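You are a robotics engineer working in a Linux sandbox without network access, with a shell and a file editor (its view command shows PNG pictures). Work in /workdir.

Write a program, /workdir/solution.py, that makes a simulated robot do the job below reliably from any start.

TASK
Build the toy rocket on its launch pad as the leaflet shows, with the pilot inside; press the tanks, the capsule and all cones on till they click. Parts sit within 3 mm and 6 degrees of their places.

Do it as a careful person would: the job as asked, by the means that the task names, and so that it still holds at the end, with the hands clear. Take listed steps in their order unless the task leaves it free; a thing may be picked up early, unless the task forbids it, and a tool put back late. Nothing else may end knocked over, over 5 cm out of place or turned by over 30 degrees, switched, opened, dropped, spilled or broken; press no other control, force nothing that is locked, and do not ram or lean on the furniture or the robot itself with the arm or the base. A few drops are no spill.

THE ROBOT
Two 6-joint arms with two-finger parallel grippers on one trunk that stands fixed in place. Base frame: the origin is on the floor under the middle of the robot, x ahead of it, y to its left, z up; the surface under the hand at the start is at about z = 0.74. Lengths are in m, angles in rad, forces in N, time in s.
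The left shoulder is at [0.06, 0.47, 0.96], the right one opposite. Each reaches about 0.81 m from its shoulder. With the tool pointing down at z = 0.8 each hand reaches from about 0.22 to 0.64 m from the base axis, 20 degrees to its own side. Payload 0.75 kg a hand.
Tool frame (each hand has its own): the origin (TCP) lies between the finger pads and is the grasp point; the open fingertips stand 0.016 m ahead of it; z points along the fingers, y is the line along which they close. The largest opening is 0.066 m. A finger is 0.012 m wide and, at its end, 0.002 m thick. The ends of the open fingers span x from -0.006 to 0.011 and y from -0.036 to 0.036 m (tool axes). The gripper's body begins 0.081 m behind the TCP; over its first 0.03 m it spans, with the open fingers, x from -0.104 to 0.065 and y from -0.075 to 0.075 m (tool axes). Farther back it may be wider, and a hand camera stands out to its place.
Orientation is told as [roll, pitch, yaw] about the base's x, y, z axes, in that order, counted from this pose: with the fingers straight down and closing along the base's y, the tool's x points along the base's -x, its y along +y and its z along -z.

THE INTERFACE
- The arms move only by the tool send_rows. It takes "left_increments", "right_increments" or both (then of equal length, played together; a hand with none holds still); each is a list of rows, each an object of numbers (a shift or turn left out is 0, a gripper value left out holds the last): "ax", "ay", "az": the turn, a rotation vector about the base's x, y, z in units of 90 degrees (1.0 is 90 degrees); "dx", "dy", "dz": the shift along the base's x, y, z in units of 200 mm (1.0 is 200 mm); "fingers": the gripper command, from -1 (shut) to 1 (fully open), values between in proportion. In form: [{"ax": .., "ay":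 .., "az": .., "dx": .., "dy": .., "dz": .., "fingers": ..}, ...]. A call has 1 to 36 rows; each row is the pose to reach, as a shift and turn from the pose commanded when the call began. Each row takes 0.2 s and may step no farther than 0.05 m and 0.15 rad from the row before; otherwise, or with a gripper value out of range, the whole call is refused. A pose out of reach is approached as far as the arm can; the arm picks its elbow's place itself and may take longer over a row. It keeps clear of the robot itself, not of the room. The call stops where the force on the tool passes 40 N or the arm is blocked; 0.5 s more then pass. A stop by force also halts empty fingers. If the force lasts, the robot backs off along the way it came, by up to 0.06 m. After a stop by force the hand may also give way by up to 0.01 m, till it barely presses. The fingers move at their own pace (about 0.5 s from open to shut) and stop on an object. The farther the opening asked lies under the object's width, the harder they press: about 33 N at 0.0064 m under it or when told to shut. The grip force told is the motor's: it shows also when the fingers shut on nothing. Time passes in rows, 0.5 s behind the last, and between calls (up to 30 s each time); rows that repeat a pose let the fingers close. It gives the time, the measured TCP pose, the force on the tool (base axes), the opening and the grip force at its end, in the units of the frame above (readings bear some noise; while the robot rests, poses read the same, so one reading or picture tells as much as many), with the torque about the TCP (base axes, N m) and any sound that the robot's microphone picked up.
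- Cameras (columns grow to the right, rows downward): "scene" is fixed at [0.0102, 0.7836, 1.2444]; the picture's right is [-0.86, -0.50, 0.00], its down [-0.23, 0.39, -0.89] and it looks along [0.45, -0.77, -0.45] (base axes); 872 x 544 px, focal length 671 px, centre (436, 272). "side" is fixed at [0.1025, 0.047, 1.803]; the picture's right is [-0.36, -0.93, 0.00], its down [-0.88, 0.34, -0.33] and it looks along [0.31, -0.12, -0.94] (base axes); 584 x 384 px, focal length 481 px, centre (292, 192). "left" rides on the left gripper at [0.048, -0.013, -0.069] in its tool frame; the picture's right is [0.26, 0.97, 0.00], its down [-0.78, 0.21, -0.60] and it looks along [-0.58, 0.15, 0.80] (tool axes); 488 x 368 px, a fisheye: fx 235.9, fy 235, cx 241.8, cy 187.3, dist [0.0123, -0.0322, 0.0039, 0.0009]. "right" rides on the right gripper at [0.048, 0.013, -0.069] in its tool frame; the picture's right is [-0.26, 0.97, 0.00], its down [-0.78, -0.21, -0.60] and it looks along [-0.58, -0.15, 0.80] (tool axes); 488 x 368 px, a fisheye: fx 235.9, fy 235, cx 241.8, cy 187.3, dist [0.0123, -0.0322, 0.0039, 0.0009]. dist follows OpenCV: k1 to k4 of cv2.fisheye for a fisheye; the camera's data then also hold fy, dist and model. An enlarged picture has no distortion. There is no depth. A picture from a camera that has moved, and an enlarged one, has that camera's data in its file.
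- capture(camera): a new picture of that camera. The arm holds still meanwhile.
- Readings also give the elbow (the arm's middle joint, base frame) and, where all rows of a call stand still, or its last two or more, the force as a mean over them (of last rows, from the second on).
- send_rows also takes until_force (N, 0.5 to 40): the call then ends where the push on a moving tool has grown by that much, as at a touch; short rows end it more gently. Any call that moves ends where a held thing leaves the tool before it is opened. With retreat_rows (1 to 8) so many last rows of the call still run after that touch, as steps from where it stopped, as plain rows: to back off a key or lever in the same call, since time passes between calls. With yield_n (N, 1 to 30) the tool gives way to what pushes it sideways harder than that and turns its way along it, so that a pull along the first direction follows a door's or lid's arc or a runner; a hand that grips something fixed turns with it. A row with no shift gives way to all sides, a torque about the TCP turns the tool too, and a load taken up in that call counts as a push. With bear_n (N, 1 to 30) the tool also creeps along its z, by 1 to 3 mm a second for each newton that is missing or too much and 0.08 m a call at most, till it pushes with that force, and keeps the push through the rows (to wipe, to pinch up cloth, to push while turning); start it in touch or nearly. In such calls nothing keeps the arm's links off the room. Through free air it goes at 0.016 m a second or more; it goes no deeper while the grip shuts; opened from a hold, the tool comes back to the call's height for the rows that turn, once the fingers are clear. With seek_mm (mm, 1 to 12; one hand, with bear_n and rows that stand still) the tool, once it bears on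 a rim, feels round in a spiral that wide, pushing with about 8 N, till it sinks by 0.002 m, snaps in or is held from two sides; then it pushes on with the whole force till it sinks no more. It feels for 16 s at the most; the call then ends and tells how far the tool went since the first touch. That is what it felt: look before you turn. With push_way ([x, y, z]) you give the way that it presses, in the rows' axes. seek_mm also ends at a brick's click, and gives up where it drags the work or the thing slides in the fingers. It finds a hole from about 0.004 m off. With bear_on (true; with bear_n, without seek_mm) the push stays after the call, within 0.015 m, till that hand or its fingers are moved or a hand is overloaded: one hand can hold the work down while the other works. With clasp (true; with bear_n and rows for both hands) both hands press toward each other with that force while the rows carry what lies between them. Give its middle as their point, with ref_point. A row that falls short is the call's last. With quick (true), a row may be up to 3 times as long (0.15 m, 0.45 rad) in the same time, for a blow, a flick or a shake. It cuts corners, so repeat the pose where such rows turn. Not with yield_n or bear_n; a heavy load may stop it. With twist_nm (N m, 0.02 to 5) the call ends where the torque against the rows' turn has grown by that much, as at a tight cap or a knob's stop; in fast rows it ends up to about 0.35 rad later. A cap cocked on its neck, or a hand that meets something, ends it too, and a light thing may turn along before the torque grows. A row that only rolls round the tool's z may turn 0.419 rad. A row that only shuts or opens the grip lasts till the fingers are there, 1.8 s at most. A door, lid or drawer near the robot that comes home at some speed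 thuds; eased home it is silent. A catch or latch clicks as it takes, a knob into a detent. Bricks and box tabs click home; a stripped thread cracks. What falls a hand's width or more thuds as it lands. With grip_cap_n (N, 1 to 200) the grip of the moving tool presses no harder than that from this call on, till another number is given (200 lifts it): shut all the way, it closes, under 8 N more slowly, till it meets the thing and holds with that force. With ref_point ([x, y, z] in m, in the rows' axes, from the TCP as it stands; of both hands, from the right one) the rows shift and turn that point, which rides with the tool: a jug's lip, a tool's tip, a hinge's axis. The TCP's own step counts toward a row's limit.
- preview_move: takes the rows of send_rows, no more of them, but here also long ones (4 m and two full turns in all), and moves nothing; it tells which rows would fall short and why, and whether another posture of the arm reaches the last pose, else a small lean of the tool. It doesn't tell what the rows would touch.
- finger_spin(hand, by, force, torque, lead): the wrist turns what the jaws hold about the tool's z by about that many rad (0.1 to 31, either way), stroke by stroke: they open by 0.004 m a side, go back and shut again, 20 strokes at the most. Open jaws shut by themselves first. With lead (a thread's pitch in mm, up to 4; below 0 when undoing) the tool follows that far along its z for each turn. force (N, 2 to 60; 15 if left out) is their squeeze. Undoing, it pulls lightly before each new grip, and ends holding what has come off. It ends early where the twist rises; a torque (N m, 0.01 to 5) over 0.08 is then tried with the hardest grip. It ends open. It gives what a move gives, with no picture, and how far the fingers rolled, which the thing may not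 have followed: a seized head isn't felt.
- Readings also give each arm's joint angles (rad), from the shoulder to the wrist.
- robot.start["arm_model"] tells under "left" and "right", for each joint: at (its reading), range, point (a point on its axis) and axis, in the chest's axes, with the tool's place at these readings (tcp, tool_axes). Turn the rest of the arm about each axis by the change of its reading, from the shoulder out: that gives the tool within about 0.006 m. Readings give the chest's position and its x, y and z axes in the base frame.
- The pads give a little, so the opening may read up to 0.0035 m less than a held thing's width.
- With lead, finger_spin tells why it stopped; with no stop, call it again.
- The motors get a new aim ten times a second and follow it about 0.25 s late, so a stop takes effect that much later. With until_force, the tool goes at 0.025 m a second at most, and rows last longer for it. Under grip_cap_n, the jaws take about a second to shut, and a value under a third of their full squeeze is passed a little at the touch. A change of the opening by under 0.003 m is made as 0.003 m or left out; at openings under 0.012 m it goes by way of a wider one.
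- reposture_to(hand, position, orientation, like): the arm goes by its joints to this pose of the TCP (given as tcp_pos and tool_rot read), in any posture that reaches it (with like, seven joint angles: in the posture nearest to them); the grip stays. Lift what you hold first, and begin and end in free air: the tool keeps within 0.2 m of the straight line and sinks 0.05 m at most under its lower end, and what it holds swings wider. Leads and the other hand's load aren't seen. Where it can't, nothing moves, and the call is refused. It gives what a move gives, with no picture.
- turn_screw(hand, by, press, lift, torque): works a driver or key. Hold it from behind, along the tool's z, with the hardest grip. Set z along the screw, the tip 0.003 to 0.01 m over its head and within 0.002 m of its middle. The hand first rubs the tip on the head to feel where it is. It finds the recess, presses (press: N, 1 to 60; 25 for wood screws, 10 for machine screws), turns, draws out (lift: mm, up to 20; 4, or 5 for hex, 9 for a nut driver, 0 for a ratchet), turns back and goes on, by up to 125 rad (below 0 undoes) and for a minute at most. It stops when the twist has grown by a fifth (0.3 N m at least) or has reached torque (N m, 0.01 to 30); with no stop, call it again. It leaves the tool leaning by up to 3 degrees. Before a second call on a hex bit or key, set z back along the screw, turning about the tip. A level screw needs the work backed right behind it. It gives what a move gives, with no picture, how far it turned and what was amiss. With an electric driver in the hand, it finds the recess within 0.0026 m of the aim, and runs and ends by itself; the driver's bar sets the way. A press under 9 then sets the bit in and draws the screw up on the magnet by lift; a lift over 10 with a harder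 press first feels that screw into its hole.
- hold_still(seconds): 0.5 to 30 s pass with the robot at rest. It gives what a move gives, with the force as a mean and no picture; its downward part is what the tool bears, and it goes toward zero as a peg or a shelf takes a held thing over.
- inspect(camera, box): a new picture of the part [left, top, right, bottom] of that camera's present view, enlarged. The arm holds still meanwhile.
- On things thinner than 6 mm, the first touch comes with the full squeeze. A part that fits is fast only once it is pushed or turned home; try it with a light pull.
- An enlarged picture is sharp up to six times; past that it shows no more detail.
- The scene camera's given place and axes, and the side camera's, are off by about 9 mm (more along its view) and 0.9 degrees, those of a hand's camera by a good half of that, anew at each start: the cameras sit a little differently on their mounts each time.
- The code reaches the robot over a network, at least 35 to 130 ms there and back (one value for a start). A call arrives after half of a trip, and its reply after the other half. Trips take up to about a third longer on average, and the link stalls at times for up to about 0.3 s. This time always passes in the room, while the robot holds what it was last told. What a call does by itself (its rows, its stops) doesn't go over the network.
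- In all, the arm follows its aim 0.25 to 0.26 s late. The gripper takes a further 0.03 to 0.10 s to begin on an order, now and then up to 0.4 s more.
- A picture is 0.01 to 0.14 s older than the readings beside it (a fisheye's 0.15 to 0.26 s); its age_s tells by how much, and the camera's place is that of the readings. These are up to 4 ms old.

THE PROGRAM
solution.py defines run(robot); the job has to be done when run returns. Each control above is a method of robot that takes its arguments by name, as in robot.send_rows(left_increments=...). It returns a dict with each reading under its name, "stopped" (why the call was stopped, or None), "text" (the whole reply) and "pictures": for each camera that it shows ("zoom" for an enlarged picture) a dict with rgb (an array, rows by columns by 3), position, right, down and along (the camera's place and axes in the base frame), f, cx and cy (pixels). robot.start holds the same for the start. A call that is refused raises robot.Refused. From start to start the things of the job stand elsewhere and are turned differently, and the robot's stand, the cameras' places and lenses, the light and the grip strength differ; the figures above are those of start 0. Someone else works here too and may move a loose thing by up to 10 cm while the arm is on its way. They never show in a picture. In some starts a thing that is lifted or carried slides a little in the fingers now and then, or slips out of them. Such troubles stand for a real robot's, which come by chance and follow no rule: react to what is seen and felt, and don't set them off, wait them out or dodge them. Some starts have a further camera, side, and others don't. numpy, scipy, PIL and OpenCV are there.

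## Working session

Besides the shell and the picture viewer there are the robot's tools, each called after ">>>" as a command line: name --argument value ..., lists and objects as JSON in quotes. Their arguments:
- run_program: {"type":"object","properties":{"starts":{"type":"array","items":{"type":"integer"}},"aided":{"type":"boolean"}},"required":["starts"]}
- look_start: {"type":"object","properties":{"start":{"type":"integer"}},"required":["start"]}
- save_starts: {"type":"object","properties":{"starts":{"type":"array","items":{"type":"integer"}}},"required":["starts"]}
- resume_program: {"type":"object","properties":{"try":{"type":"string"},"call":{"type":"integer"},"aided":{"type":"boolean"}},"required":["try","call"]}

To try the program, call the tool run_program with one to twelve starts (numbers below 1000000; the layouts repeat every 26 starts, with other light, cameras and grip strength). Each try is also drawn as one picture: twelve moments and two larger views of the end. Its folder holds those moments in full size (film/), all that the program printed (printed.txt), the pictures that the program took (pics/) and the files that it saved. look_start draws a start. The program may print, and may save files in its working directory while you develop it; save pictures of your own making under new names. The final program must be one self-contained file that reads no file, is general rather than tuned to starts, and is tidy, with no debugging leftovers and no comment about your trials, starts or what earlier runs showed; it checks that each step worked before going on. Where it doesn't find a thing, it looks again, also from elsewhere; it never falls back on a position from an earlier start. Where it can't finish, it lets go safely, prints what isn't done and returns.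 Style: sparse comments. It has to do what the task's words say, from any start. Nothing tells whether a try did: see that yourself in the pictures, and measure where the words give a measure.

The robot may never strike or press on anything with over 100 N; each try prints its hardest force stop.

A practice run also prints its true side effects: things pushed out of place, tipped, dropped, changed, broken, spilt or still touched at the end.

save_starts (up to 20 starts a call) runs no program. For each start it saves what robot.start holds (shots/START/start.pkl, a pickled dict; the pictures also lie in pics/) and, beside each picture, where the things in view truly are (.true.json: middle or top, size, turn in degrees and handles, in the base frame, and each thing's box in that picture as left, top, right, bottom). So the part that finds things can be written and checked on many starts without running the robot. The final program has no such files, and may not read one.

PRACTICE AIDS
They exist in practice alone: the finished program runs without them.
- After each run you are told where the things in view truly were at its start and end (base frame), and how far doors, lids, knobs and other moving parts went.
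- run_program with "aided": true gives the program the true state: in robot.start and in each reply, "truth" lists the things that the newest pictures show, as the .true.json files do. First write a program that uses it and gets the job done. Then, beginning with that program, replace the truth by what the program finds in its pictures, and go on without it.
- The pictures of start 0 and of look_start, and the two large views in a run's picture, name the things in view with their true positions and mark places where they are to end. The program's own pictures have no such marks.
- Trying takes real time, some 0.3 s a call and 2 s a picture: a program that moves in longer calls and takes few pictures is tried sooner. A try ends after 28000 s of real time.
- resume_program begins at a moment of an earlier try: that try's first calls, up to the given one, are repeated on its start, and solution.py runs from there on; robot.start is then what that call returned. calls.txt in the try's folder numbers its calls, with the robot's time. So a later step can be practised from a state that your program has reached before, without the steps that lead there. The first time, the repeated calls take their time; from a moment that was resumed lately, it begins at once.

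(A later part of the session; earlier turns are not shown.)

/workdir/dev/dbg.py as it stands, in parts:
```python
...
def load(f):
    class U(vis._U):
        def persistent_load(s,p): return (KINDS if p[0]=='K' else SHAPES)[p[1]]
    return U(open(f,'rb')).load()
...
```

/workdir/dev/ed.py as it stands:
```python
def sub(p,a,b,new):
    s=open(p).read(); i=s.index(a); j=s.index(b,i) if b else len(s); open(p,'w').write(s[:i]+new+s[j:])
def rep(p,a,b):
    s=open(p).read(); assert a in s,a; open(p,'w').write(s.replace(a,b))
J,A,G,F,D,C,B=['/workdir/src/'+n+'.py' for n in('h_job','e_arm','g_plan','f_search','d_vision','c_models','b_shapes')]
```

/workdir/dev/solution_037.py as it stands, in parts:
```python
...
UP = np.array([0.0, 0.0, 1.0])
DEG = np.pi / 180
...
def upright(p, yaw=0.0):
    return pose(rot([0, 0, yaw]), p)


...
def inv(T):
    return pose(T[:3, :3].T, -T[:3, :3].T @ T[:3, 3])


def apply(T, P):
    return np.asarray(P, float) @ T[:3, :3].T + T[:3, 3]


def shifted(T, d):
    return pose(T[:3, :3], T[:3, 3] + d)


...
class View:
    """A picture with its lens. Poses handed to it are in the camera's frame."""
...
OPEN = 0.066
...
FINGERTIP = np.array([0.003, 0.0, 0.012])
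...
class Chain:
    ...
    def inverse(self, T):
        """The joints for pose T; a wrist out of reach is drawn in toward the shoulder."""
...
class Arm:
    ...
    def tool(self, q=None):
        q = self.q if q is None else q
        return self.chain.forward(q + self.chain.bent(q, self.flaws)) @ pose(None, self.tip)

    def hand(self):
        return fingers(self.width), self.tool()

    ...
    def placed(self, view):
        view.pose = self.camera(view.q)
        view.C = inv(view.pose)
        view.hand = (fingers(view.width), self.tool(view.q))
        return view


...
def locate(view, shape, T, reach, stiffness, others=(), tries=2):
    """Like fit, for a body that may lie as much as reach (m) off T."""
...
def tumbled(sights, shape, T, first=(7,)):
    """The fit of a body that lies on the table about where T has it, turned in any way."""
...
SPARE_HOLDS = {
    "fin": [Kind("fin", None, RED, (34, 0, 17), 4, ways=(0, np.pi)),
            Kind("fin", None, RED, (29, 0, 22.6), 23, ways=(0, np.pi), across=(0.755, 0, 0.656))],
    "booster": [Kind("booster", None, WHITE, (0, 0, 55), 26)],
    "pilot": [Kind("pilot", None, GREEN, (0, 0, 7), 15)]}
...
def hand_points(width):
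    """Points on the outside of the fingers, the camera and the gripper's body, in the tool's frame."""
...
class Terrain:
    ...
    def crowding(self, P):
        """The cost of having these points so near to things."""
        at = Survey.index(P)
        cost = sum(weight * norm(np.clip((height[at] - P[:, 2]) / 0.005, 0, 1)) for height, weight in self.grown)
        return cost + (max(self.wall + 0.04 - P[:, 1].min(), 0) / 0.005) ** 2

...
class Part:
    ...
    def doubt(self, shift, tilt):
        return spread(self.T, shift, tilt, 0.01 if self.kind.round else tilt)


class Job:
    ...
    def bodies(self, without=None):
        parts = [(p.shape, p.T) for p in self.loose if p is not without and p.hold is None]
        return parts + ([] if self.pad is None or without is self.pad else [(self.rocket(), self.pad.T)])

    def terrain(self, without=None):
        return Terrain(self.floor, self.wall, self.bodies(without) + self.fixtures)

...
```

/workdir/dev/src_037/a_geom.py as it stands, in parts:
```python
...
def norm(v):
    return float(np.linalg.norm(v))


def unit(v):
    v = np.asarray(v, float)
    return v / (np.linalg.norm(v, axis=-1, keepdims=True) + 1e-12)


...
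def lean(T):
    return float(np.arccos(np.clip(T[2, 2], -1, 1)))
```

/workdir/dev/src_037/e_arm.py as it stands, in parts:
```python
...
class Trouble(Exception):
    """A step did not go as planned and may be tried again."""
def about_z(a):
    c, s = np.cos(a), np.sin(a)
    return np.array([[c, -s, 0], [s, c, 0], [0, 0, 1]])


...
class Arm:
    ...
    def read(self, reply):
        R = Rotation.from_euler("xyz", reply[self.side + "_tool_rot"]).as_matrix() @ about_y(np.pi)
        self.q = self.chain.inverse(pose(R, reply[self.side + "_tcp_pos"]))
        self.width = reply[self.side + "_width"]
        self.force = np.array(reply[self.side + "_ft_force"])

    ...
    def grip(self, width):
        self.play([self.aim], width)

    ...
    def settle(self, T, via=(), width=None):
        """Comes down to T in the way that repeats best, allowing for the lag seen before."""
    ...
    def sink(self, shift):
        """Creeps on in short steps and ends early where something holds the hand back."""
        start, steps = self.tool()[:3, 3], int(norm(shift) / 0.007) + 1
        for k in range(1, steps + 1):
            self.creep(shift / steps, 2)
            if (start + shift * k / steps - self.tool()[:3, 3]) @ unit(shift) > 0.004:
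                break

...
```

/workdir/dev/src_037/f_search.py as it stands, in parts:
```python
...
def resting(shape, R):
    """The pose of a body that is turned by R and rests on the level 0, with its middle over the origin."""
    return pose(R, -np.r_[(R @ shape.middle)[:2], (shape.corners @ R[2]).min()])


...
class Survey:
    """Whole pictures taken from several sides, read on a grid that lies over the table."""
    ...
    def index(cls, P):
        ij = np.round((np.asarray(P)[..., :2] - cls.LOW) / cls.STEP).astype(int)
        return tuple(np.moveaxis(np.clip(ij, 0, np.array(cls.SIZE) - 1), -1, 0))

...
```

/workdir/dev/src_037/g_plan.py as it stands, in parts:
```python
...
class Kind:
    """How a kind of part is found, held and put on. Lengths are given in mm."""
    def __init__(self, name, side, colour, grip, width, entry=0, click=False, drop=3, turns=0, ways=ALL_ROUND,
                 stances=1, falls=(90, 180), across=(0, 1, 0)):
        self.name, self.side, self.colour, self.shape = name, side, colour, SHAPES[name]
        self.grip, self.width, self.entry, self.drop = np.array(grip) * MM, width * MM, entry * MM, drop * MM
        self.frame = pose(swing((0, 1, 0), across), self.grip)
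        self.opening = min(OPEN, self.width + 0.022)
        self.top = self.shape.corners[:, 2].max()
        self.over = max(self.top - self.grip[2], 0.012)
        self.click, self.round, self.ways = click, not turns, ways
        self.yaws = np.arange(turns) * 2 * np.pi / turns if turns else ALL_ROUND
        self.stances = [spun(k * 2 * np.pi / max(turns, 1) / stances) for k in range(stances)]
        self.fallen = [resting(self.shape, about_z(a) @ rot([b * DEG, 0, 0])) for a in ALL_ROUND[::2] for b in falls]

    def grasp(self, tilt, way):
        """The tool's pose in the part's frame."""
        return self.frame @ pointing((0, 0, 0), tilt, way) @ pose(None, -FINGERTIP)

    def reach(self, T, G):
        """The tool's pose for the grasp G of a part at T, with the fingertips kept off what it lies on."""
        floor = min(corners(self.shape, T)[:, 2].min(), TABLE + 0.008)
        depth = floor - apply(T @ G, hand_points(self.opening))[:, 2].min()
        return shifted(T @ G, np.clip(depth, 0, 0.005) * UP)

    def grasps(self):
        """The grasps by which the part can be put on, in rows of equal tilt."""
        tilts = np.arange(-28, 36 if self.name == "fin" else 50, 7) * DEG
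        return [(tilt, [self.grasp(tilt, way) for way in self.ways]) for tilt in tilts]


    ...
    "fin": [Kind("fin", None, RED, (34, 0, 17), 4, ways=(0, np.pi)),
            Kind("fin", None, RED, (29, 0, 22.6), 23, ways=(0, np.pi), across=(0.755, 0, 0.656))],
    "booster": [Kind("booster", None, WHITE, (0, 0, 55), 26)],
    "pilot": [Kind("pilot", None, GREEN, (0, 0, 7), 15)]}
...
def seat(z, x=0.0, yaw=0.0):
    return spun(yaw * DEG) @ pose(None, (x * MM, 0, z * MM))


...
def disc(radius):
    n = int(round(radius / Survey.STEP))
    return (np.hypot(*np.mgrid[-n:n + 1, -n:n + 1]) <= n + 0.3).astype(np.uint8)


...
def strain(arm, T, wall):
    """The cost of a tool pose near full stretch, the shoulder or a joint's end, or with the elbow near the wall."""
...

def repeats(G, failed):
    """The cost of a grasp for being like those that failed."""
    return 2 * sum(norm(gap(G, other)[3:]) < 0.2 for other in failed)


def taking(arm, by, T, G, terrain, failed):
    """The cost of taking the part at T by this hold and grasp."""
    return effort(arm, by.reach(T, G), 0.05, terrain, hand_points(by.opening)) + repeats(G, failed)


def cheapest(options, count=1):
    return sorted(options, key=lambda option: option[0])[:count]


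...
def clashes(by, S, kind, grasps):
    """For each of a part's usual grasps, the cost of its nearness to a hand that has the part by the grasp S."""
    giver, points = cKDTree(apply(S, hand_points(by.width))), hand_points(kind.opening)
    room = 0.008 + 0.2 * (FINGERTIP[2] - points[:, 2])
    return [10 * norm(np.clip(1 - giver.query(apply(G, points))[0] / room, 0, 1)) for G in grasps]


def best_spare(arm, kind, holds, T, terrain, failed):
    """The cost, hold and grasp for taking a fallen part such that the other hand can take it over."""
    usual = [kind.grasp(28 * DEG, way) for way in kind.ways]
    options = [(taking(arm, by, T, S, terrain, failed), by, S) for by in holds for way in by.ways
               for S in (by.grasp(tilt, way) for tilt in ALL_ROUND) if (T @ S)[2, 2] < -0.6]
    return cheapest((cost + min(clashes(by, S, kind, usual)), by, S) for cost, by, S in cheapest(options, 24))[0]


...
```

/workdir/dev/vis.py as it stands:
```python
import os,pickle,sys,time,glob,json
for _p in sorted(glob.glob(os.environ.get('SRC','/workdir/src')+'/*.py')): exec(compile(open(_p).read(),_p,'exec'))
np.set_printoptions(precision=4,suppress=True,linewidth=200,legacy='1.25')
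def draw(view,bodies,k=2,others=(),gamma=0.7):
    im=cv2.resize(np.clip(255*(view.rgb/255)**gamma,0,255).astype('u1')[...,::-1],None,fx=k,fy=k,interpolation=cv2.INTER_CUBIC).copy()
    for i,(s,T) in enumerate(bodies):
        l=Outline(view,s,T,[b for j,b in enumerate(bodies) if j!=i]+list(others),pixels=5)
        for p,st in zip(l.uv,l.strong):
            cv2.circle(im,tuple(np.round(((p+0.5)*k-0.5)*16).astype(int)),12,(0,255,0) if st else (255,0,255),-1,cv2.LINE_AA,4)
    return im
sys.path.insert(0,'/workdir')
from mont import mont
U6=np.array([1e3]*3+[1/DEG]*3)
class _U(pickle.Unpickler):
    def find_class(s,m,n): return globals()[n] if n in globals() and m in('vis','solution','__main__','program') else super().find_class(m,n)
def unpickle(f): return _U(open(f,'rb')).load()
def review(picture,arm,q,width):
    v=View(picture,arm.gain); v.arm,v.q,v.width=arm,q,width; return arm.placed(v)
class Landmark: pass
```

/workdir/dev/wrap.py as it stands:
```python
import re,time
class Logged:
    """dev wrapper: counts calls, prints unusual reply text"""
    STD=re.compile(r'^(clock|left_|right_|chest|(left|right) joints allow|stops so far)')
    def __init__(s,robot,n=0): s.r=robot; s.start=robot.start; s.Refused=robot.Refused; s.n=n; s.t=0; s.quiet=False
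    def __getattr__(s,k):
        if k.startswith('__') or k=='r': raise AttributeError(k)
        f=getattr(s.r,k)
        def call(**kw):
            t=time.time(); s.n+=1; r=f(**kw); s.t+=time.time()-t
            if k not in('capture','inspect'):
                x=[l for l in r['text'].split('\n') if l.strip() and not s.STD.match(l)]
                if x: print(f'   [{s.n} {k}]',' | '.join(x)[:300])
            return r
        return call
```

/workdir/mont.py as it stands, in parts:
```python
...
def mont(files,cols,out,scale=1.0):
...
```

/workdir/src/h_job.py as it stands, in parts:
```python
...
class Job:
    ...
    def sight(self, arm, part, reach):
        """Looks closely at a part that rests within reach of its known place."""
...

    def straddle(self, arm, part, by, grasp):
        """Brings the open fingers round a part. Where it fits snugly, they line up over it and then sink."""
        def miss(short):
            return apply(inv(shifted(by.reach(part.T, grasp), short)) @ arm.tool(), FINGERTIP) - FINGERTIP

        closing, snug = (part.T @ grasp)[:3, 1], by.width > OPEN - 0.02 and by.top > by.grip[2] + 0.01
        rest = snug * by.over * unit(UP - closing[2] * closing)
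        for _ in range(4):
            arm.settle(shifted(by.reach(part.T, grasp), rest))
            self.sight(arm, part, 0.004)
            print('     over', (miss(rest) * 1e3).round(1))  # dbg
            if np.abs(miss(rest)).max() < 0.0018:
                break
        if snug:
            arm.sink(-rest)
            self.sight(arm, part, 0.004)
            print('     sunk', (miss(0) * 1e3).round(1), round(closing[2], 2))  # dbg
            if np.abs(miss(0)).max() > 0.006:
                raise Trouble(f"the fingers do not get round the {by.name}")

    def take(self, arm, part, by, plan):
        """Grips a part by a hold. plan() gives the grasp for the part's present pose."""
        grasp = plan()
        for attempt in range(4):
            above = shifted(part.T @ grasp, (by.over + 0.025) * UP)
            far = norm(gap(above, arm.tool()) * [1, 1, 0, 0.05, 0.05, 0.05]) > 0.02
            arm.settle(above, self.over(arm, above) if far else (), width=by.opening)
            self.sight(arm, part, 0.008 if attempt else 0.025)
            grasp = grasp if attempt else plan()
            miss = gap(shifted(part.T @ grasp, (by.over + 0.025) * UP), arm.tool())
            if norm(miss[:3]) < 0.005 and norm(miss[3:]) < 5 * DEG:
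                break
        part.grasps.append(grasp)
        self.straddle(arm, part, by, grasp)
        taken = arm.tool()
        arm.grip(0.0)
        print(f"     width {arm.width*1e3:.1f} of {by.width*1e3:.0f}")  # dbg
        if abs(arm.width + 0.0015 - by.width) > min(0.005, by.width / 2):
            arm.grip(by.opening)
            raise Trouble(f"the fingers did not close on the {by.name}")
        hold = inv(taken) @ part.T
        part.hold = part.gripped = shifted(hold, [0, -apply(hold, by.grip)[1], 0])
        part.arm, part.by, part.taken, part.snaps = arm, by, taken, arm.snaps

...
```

```bash
cd /workdir; cp dev/solution_037.py solution.py; grep -n "Trouble\|^==" runs/038_start121/log.txt | head -12; ls runs/038_start121/ck_*; cd dev; cat > t_121.py <<'E'
from dbg import *
P='/workdir/runs/037_start121/pics/'
cks=sorted(glob.glob('/workdir/runs/038_start121/ck_*.pkl'),key=lambda s:int(s.split('_')[-1][:-4]))
job=load(cks[6]); arm=job.arms['right']; print([k.name for k,_ in job.built])
part=next(p for p in job.loose if p.kind.name=='fin'); kind=part.kind
def view(n,w,tag='zoom'):
    d=json.load(open(P+f'{n}_{tag}.json')); d['rgb']=cv2.imread(P+f'{n}_{tag}.png')[...,::-1].copy()
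    v=View(d,arm.gain); v.q=arm.chain.inverse(v.told@inv(arm.mount)); v.arm,v.width=arm,w; return arm.placed(v)
if __name__=='__main__':
    by=SPARE_HOLDS['fin'][1]
    v=view(312,by.opening)
    f=tumbled([(v,v.C,[v.hand])],kind.shape,upright([0.345,-0.34,0.72]),(28,14)); part.T=f.T; print(f.score,f.T)
    ims=[]
    for n in (310,312,315,321,323,329):
        v=view(n,by.opening); g=locate(v,kind.shape,part.T,0.01,part.doubt(0.01,0.1))
        T=arm.tool(v.q); print(n,round(g.score,2),g.T[:3,3],'q',(v.q/DEG).round(),'tip',apply(T,FINGERTIP),'z',T[:3,2].round(2),'y',T[:3,1].round(2))
        low=shifted(T,-(by.over+0.025)*UP); pts=apply(low,hand_points(by.opening)); print('   lowest',pts[:,2].min().round(4),'body lowest',pts[42:,2].min().round(3),'min x',pts[:,0].min().round(3),'crowd',round(job.terrain(part).crowding(pts),1))
        ims.append(draw(v,[(kind.shape,v.C@g.T),(v.hand[0],v.C@v.hand[1]),(v.hand[0],v.C@low)]+[(s,v.C@S) for s,S in job.fixtures],1))
    mont(ims,3,'/workdir/v/a.png')
    v=view(281,OPEN,'right'); cv2.imwrite('/workdir/v/b.png',draw(v,[(s,v.C@S) for s,S in job.fixtures+job.bodies()],2))
    pickle.dump(part.T,open('/tmp/fin121.pkl','wb'))
E
python t_121.py
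```

```text
4:== explored call 34 cpu 25 wall 63 mem 251
12:== pad call 45 cpu 27 wall 92 mem 251
26:== bell call 72 cpu 30 wall 137 mem 251
42:== tail call 104 cpu 35 wall 186 mem 251
64:== fin call 131 cpu 38 wall 236 mem 251
86:== fin call 158 cpu 42 wall 288 mem 251
114:== fin call 200 cpu 50 wall 396 mem 251
134:== fin call 229 cpu 55 wall 450 mem 251
156:== fuel call 265 cpu 61 wall 540 mem 251
175:== booster call 301 cpu 68 wall 614 mem 251
189:== booster call 326 cpu 74 wall 664 mem 251
201:== yoke call 347 cpu 80 wall 714 mem 251
runs/038_start121/ck_104.pkl
runs/038_start121/ck_131.pkl
runs/038_start121/ck_158.pkl
runs/038_start121/ck_200.pkl
runs/038_start121/ck_229.pkl
runs/038_start121/ck_265.pkl
runs/038_start121/ck_301.pkl
runs/038_start121/ck_326.pkl
runs/038_start121/ck_34.pkl
runs/038_start121/ck_347.pkl
runs/038_start121/ck_379.pkl
runs/038_start121/ck_408.pkl
runs/038_start121/ck_440.pkl
runs/038_start121/ck_45.pkl
runs/038_start121/ck_471.pkl
runs/038_start121/ck_513.pkl
runs/038_start121/ck_541.pkl
runs/038_start121/ck_566.pkl
runs/038_start121/ck_72.pkl
['bell', 'tail', 'fin', 'fin', 'fin']
0.23618374014095855 [[ 0.2436 -0.6929 -0.6787  0.3755]
 [ 0.6429 -0.4086  0.6479 -0.379 ]
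 [-0.7262 -0.5941  0.346   0.7695]
 [ 0.      0.      0.      1.    ]]
310 0.0 [ 0.3755 -0.379   0.7695] q [57. 35. 78. -7. 53. 32.] tip [ 0.371  -0.0216  0.8451] z [ 0.23  0.12 -0.96] y [-0.52  0.85 -0.02]
   lowest 0.7747 body lowest 0.802 min x 0.243 crowd 92.0
312 0.25 [ 0.3763 -0.3713  0.7554] q [ 14.   7. 133.  23.  37. -78.] tip [ 0.3352 -0.3496  0.8146] z [-0.01  0.22 -0.98] y [-0.98  0.19  0.05]
   lowest 0.7439 body lowest 0.774 min x 0.25 crowd 68.4
315 0.07 [ 0.3759 -0.3839  0.7782] q [ 13.   6. 134.  25.  37.  98.] tip [ 0.3351 -0.3485  0.815 ] z [-0.01  0.24 -0.97] y [ 0.98 -0.17 -0.05]
   lowest 0.7444 body lowest 0.771 min x 0.243 crowd 60.2
321 0.24 [ 0.3706 -0.3822  0.7782] q [ -7.  14. 140.  69.  47.  40.] tip [ 0.3371 -0.3503  0.8133] z [ 0.08  0.68 -0.73] y [ 0.98 -0.17 -0.05]
   lowest 0.7405 body lowest 0.741 min x 0.233 crowd 77.0
323 0.09 [ 0.3626 -0.3844  0.7661] q [ 21.  10. 127.   4.  46. 123.] tip [ 0.3373 -0.3506  0.8133] z [-0.07 -0.02 -1.  ] y [ 0.98 -0.17 -0.06]
   lowest 0.7431 body lowest 0.772 min x 0.252 crowd 63.2
329 0.26 [ 0.3629 -0.3815  0.7607] q [ 13.   7. 133.  25.  38. -81.] tip [ 0.3347 -0.3501  0.8129] z [-0.02  0.24 -0.97] y [-0.98  0.17  0.07]
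   lowest 0.7416 body lowest 0.773 min x 0.252 crowd 79.1
```

View /workdir/v/a.png

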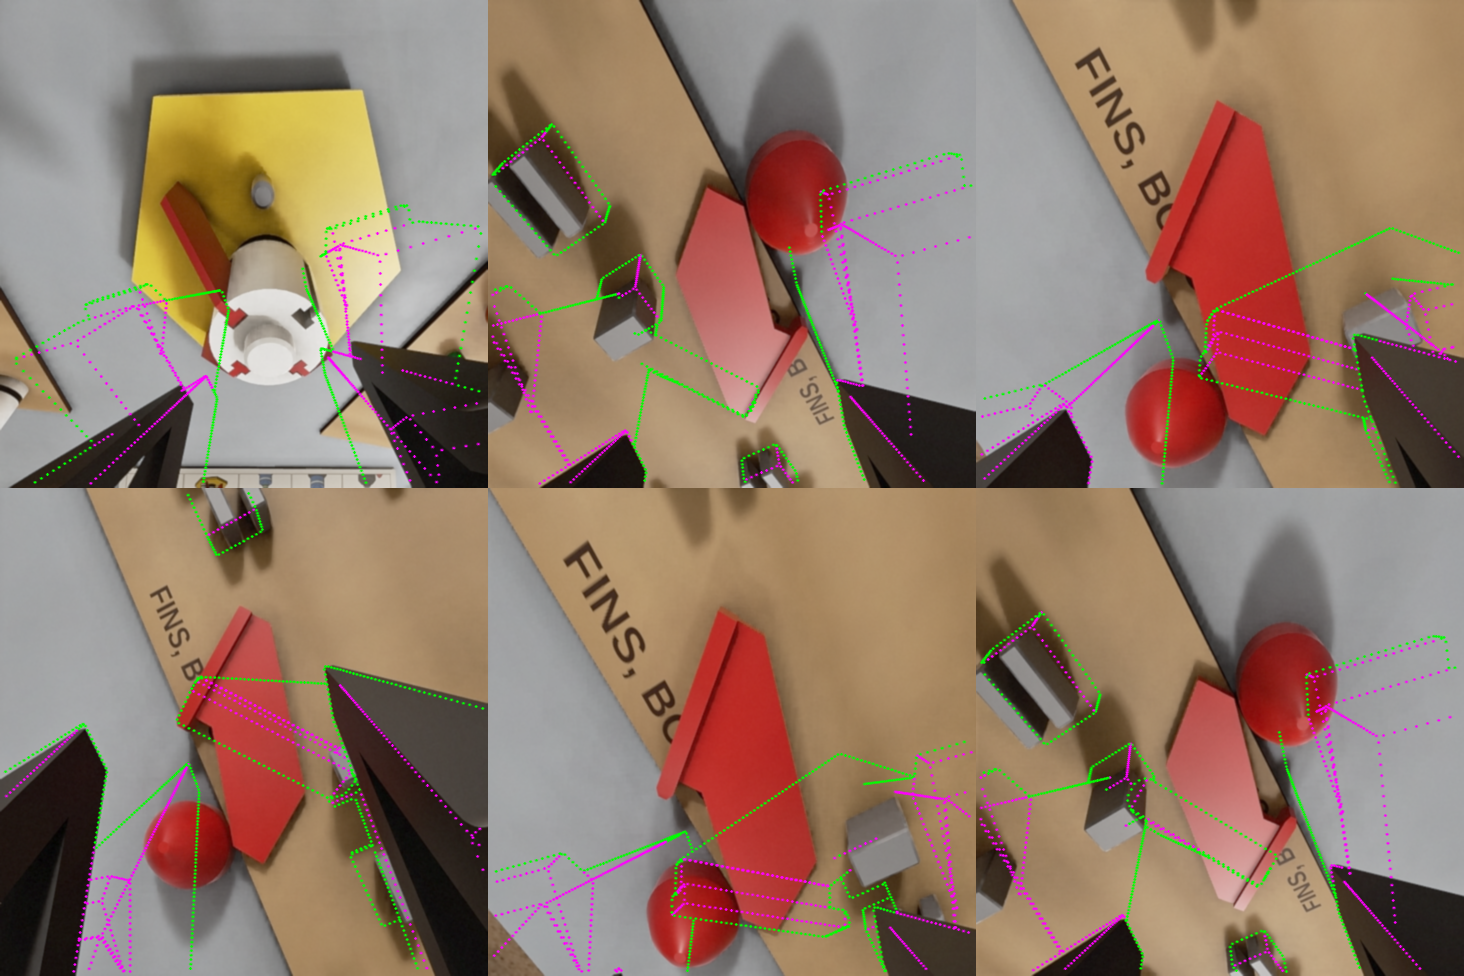

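View /workdir/v/b.png

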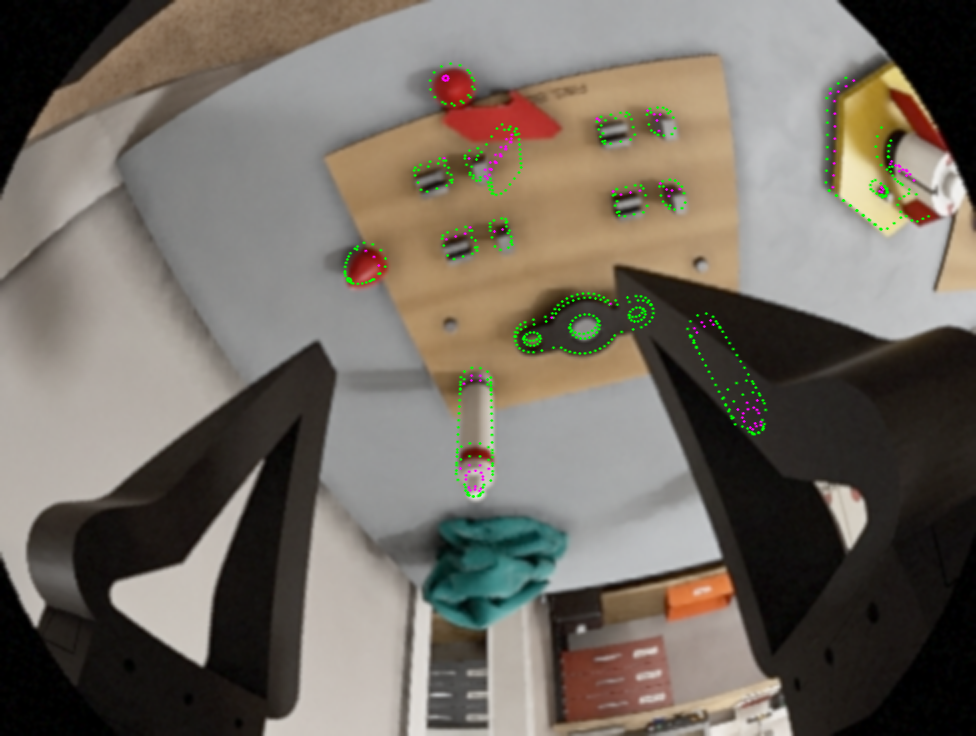

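```bash
cd /workdir/dev; cat > t_121b.py <<'E'
from t_121 import *
by=SPARE_HOLDS['fin'][1]
v=view(312,by.opening); c=np.array([0.345,-0.338,0.75])
T0=shifted(np.eye(4),c-kind.shape.middle)
f=tumbled([(v,v.C,[v.hand])],kind.shape,T0,(28,14)); part.T=f.T; print(f.score,f.T); pickle.dump(part.T,open('/tmp/fin121.pkl','wb'))
cv2.imwrite('/workdir/v/a.png',draw(v,[(kind.shape,v.C@f.T)],1))
terrain=job.terrain(part); place=job.pad.T@seat(18,17,45)
def blade(u,room=22):
    p=np.array([29,0,22.6])+u*np.array([0.656,0,-0.755]); k=Kind('fin',None,RED,p,23,ways=(0,np.pi),across=(0.755,0,0.656)); k.opening=k.width+room*MM; return k
def rail(x,room=22):
    k=Kind('fin',None,RED,(x,0,42),40,ways=(0,np.pi),across=(0,0,1)); k.opening=k.width+room*MM; return k
H={'now':blade(0),'now12':blade(0,12),'u-10':blade(-10),'u-10/12':blade(-10,12),'u+6/12':blade(6,12),'rail':rail(1.5),'rail12':rail(1.5,12)}
if __name__=='__main__':
  usual=[kind.grasp(28*DEG,w) for w in kind.ways]
  for name,h in H.items():
    cost,b,S=best_spare(arm,kind,[h],part.T,terrain,[])
    R=h.reach(part.T,S)
    print(name,round(cost,1),'crowd',round(terrain.crowding(apply(R,hand_points(h.opening))),1),'strain',round(strain(arm,R,terrain.wall),1),'clash',np.round(clashes(h,S,kind,usual),1),'z',R[:3,2].round(2))
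E
python t_121b.py; cat main_drop.py; cat drop.json | head -c 900
```

```text
['bell', 'tail', 'fin', 'fin', 'fin']
0.7116090038008243 [[ 0.628  -0.0346  0.7774  0.2984]
 [-0.776   0.0478  0.6289 -0.3409]
 [-0.0589 -0.9983  0.0032  0.7504]
 [ 0.      0.      0.      1.    ]]
now 65.2 crowd 62.4 strain 2.8 clash [0.] z [-0.    0.23 -0.97]
now12 55.7 crowd 54.7 strain 1.0 clash [0.] z [ 0.05  0.47 -0.88]
u-10 23.6 crowd 7.8 strain 1.3 clash [14.4] z [-0.05 -0.02 -1.  ]
u-10/12 23.6 crowd 7.8 strain 1.3 clash [14.4] z [-0.05 -0.02 -1.  ]
u+6/12 75.2 crowd 74.7 strain 0.5 clash [0.] z [ 0.09  0.68 -0.73]
rail 8.0 crowd 5.6 strain 1.5 clash [0.8] z [ 0.28 -0.35 -0.89]
rail12 5.9 crowd 3.6 strain 1.5 clash [0.8] z [ 0.28 -0.35 -0.89]
import sys; sys.path.insert(0,'/workdir/dev')
from dbg import *
# dev harness: lets chosen parts fall once, to practise the recovery
CFG=json.load(open('/workdir/dev/drop.json'))
def run(robot):
    out=sys.stdout; sys.stdout=open('log.txt','w',buffering=1)
    job,fresh=begin(robot); end='ALL DONE'
    rng=np.random.default_rng(int(abs(robot.start['left_tcp_pos'][0])*1e4)+CFG['seed'])
    drops=[list(d) for d in CFG['drops'] if rng.random()<d[2]]
    print('drops',drops)
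    _pick=Job.pick
    def pick(self,kind,seats):
        part=_pick(self,kind,seats); arm=part.arm
        d=next((d for d in drops if d[0]==kind.name),None)
        if d is None or part.awkward or lean(part.T)>.4: return part
        drops.remove(d)
        if d[1]=='here':
            arm.move(turned(arm.tool(),arm.tool()[:3,1]*rng.uniform(-.3,.3),FINGERTIP))
        else:
            room=cv2.erode(((self.free|(self.floor>TABLE))&(self.terrain().height<=TABLE+.007)).astype(np.uint8),disc(.05 if kind.name!='booster' else .08))>0
            spots=Survey.grid(TABLE)[room]; spot=spots[np.linalg.norm(spots[:,:2]-[rng.uniform(.35,.55),arm.sign*rng.uniform(.15,.4)],axis=1).argmin()]
            yaw=heading(spot-arm.chain.shoulder)+rng.uniform(-1.2,1.2)
            T=pointing(spot,0,yaw)@part.hold
            tilt=np.arcsin(T[:3,2]@level(yaw))
            G=max((pointing(spot,t,yaw) for t in (-.6,.9)),key=lambda G:lean(G@part.hold)) if kind.name!='fin' else pose(rot(level(yaw)*rng.choice([-.5,.5]))@pointing(spot,.3,yaw)[:3,:3],spot)
            G=shifted(G,(TABLE+.03-corners(part.shape,G@part.hold)[:,2].min())*UP)
            arm.move(*self.over(arm,G,part),G)
        arm.grip(OPEN); arm.rise(.05); print('DROPPED',d,part.T[:3,3],(arm.tool()@part.hold)[:3,3])
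        raise Trouble('dropped on purpose')
    Job.pick=pick
    try:
        job.persist(job.explore)
        print(job.pad.T[:3,3],heading(job.pad.T[:3,0])/DEG)
        print([(p.kind.name,(p.T[:2,3]*1e3).round().astype(int).tolist()) for p in job.loose])
        save(job,'explored')
        job.persist(job.move_pad,job.station(),np.pi); print(job.pad.T[:3,3],heading(job.pad.T[:3,0])/DEG); save(job,'pad')
        todo=[(KINDS[n],ss) for n,ss in STEPS for s in ss][:CFG['steps']]
        for kind,s in todo:
            job.persist(job.add,kind,s); save(job,kind.name)
        job.persist(job.leave)
    except Exception: end=traceback.format_exc(); print(end); end=end[-120:]
    flush(); sys.stdout=out
    print(len(job.built),'built;',sum(l.startswith('Trouble') for l in open('log.txt')),'troubles;',end)
_bm=vis.best_meeting
def bm(giver,taker,part,place,terrain):
    G,T=_bm(giver,taker,part,place,terrain); S=inv(part.hold)
    print('     meeting',T[:3,3],round(lean(T)/DEG),'clash',clashes(part.by,S,part.kind,[G]),(giver.joints(T@S)/DEG).round(),(taker.joints(T@G)/DEG).round()); return G,T
vis.best_meeting=bm
{"seed":2,"steps":17,"drops":[["fin","flat",0.4],["bell","here",0.5],["bell","flat",0.2],["tail","here",0.3],["booster","here",0.2],["cone","flat",0.5],["pilot","flat",0.6],["nose","flat",0.3]]}
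```

View /workdir/v/a.png

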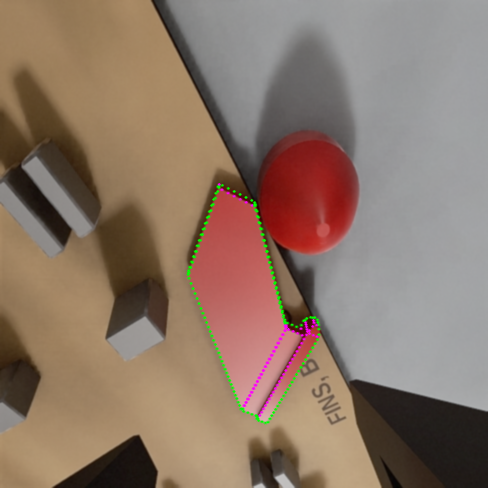

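```bash
cd /workdir/dev; cat > t_121c.py <<'E'
from t_121b import *
rng=np.random.default_rng(0); rows=[]
while len(rows)<120:
    R=about_z(rng.uniform(0,7))@rot([rng.choice([-1,1])*np.pi/2,0,0])
    T=resting(kind.shape,R); p=np.array([rng.uniform(.31,.47),rng.uniform(-.43,-.18),0])
    T=shifted(T,p+[0,0,.746]-apply(T,kind.shape.middle)*[1,1,0])
    pts=apply(T,np.array([(x,0,z) for x,z in [(0,22),(0,42),(0,62),(10,62),(20,50),(31,37),(43,24),(43,12),(43,0),(33,0),(21,14),(10,27),(20,35),(30,22)]])*MM)
    if terrain.height[Survey.index(pts)].max()>.753: continue
    rows.append([best_spare(arm,kind,[h],T,terrain,[])[0] for h in H.values()])
rows=np.array(rows); names=list(H)
for s in (['now'],['now12'],['now','rail'],['now12','rail12'],['now12','rail12','u-10/12'],['now12','rail12','u-10/12','u+6/12']):
    c=rows[:,[names.index(n) for n in s]].min(1); print(s,np.percentile(c,[50,75,90,97]).round(1),'>25:',(c>25).mean().round(2))
E
python t_121c.py | tail -6
```

```text
['now'] [ 7.5 31.3 51.3 65.4] >25: 0.32
['now12'] [ 6.1 23.9 42.  57.4] >25: 0.25
['now', 'rail'] [ 5.8 12.8 30.8 47.6] >25: 0.14
['now12', 'rail12'] [ 5.4 10.6 19.8 37.7] >25: 0.07
['now12', 'rail12', 'u-10/12'] [ 5.4  9.9 18.8 30.3] >25: 0.07
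['now12', 'rail12', 'u-10/12', 'u+6/12'] [ 5.1  8.4 18.3 24.7] >25: 0.03
```

```bash
cd /workdir/dev; cat > /tmp/x.py <<'E'
from ed import *
rep(G,"stances=1, falls=(90, 180), across=(0, 1, 0)):","stances=1, falls=(90, 180), across=(0, 1, 0), play=22):")
rep(G,"self.opening = min(OPEN, self.width + 0.022)","self.opening = min(OPEN, self.width + play * MM)")
rep(G,'''            Kind("fin", None, RED, (29, 0, 22.6), 23, ways=(0, np.pi), across=(0.755, 0, 0.656))],
''','''            Kind("fin", None, RED, (1.5, 0, 42), 40, ways=(0, np.pi), across=(0, 0, 1), play=14),
            *(Kind("fin", None, RED, (x, 0, z), 23, ways=(0, np.pi), across=(0.755, 0, 0.656), play=14)
              for x, z in ((24.5, 27.8), (31.6, 19.6)))],
''')
sub(G,"def repeats(","def taking(",'''def repeats(G, failed):
    """The cost of a grasp for being like those that failed, in its place or also in its direction."""
    near = [other for other in failed if norm(apply(G, FINGERTIP) - apply(other, FINGERTIP)) < 0.005]
    return sum(2 + 2 * (norm(gap(G, other)[3:]) < 0.2) for other in near)


''')
rep(G,"cheapest(options, 24))[0]","cheapest(options, 40))[0]")
sub(J,"    def straddle(","    def take(",'''    def straddle(self, arm, part, by, grasp):
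        """Brings the open fingers round a part. Where they may catch, they line up over it and then sink gently."""
        def miss(short):
            tip = apply(inv(shifted(by.reach(part.T, grasp), short)) @ arm.tool(), FINGERTIP)
            print('     miss', ((tip - FINGERTIP) * 1e3).round(1), np.any(short))  # dbg
            return np.abs(tip - FINGERTIP).max()

        def stop(short):
            for _ in range(4):
                arm.settle(shifted(by.reach(part.T, grasp), short))
                self.sight(arm, part, 0.004)
                if miss(short) < 0.0018:
                    break

        snug = by.width > OPEN - 0.02 and by.top > by.grip[2] + 0.01
        if snug or lean(part.T) > 25 * DEG or part.grasps[1:] and part is not self.pad:
            closing = (part.T @ grasp)[:3, 1]
            rest = 0.03 * unit(UP - closing[2] * closing)
            stop(rest)
            arm.sink(-rest)
            self.sight(arm, part, 0.004)
            if miss(0) > 0.007:
                raise Trouble(f"the fingers do not get round the {by.name}")
            if snug or miss(0) < 0.0018:
                return
        stop(0)

''')
E
PYTHONPATH=. python /tmp/x.py
cat > t_121d.py <<'E'
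from t_121 import *
part.T=pickle.load(open('/tmp/fin121.pkl','rb')); terrain=job.terrain(part); failed=[]
for k in range(5):
    cost,b,S=best_spare(arm,kind,SPARE_HOLDS['fin'],part.T,terrain,failed); failed.append(S); print(round(cost,1),b.grip,(part.T@S)[:3,2].round(2))
print([[round(c,1) for c in clashes(h,h.grasp(t,0),kind,[kind.grasp(28*DEG,np.pi)])] for h in SPARE_HOLDS['fin'][1:] for t in (ALL_ROUND[6],ALL_ROUND[0])])
E
python t_121d.py
python - <<'E'
s=open('main_drop.py').read()
s=s.replace("disc(.05 if kind.name!='booster' else .08))>0","disc({'booster':.08,'fin':.022}.get(kind.name,.05)))>0")
s=s.replace("[rng.uniform(.35,.55),arm.sign*rng.uniform(.15,.4)]","([rng.uniform(.35,.55),arm.sign*rng.uniform(.15,.4)] if kind.name!='fin' else part.T[:2,3]+rng.uniform(-.05,.05,2))")
s=s.replace("_bm=vis.best_meeting","""_sh=Job.spare_hold
def sh(self,part):
    by=_sh(self,part)
    if by is not None: print('     HOLD',by.grip)
    return by
Job.spare_hold=sh
_bm=vis.best_meeting""")
open('main_drop.py','w').write(s)
E
echo '{"seed":5,"steps":6,"drops":[["fin","flat",1],["fin","here",0.5],["fin","flat",0.6]]}' > drop.json; cp main_drop.py ../solution.py
```

```text
['bell', 'tail', 'fin', 'fin', 'fin']
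6.0 [0.0015 0.     0.042 ] [ 0.28 -0.35 -0.89]
9.8 [0.0015 0.     0.042 ] [ 0.42 -0.51 -0.75]
12.0 [0.0015 0.     0.042 ] [ 0.28 -0.35 -0.89]
15.8 [0.0015 0.     0.042 ] [ 0.42 -0.51 -0.75]
18.0 [0.0015 0.     0.042 ] [ 0.28 -0.35 -0.89]
[[0.0], [16.4], [40.9], [39.2], [41.8], [40.0]]
```

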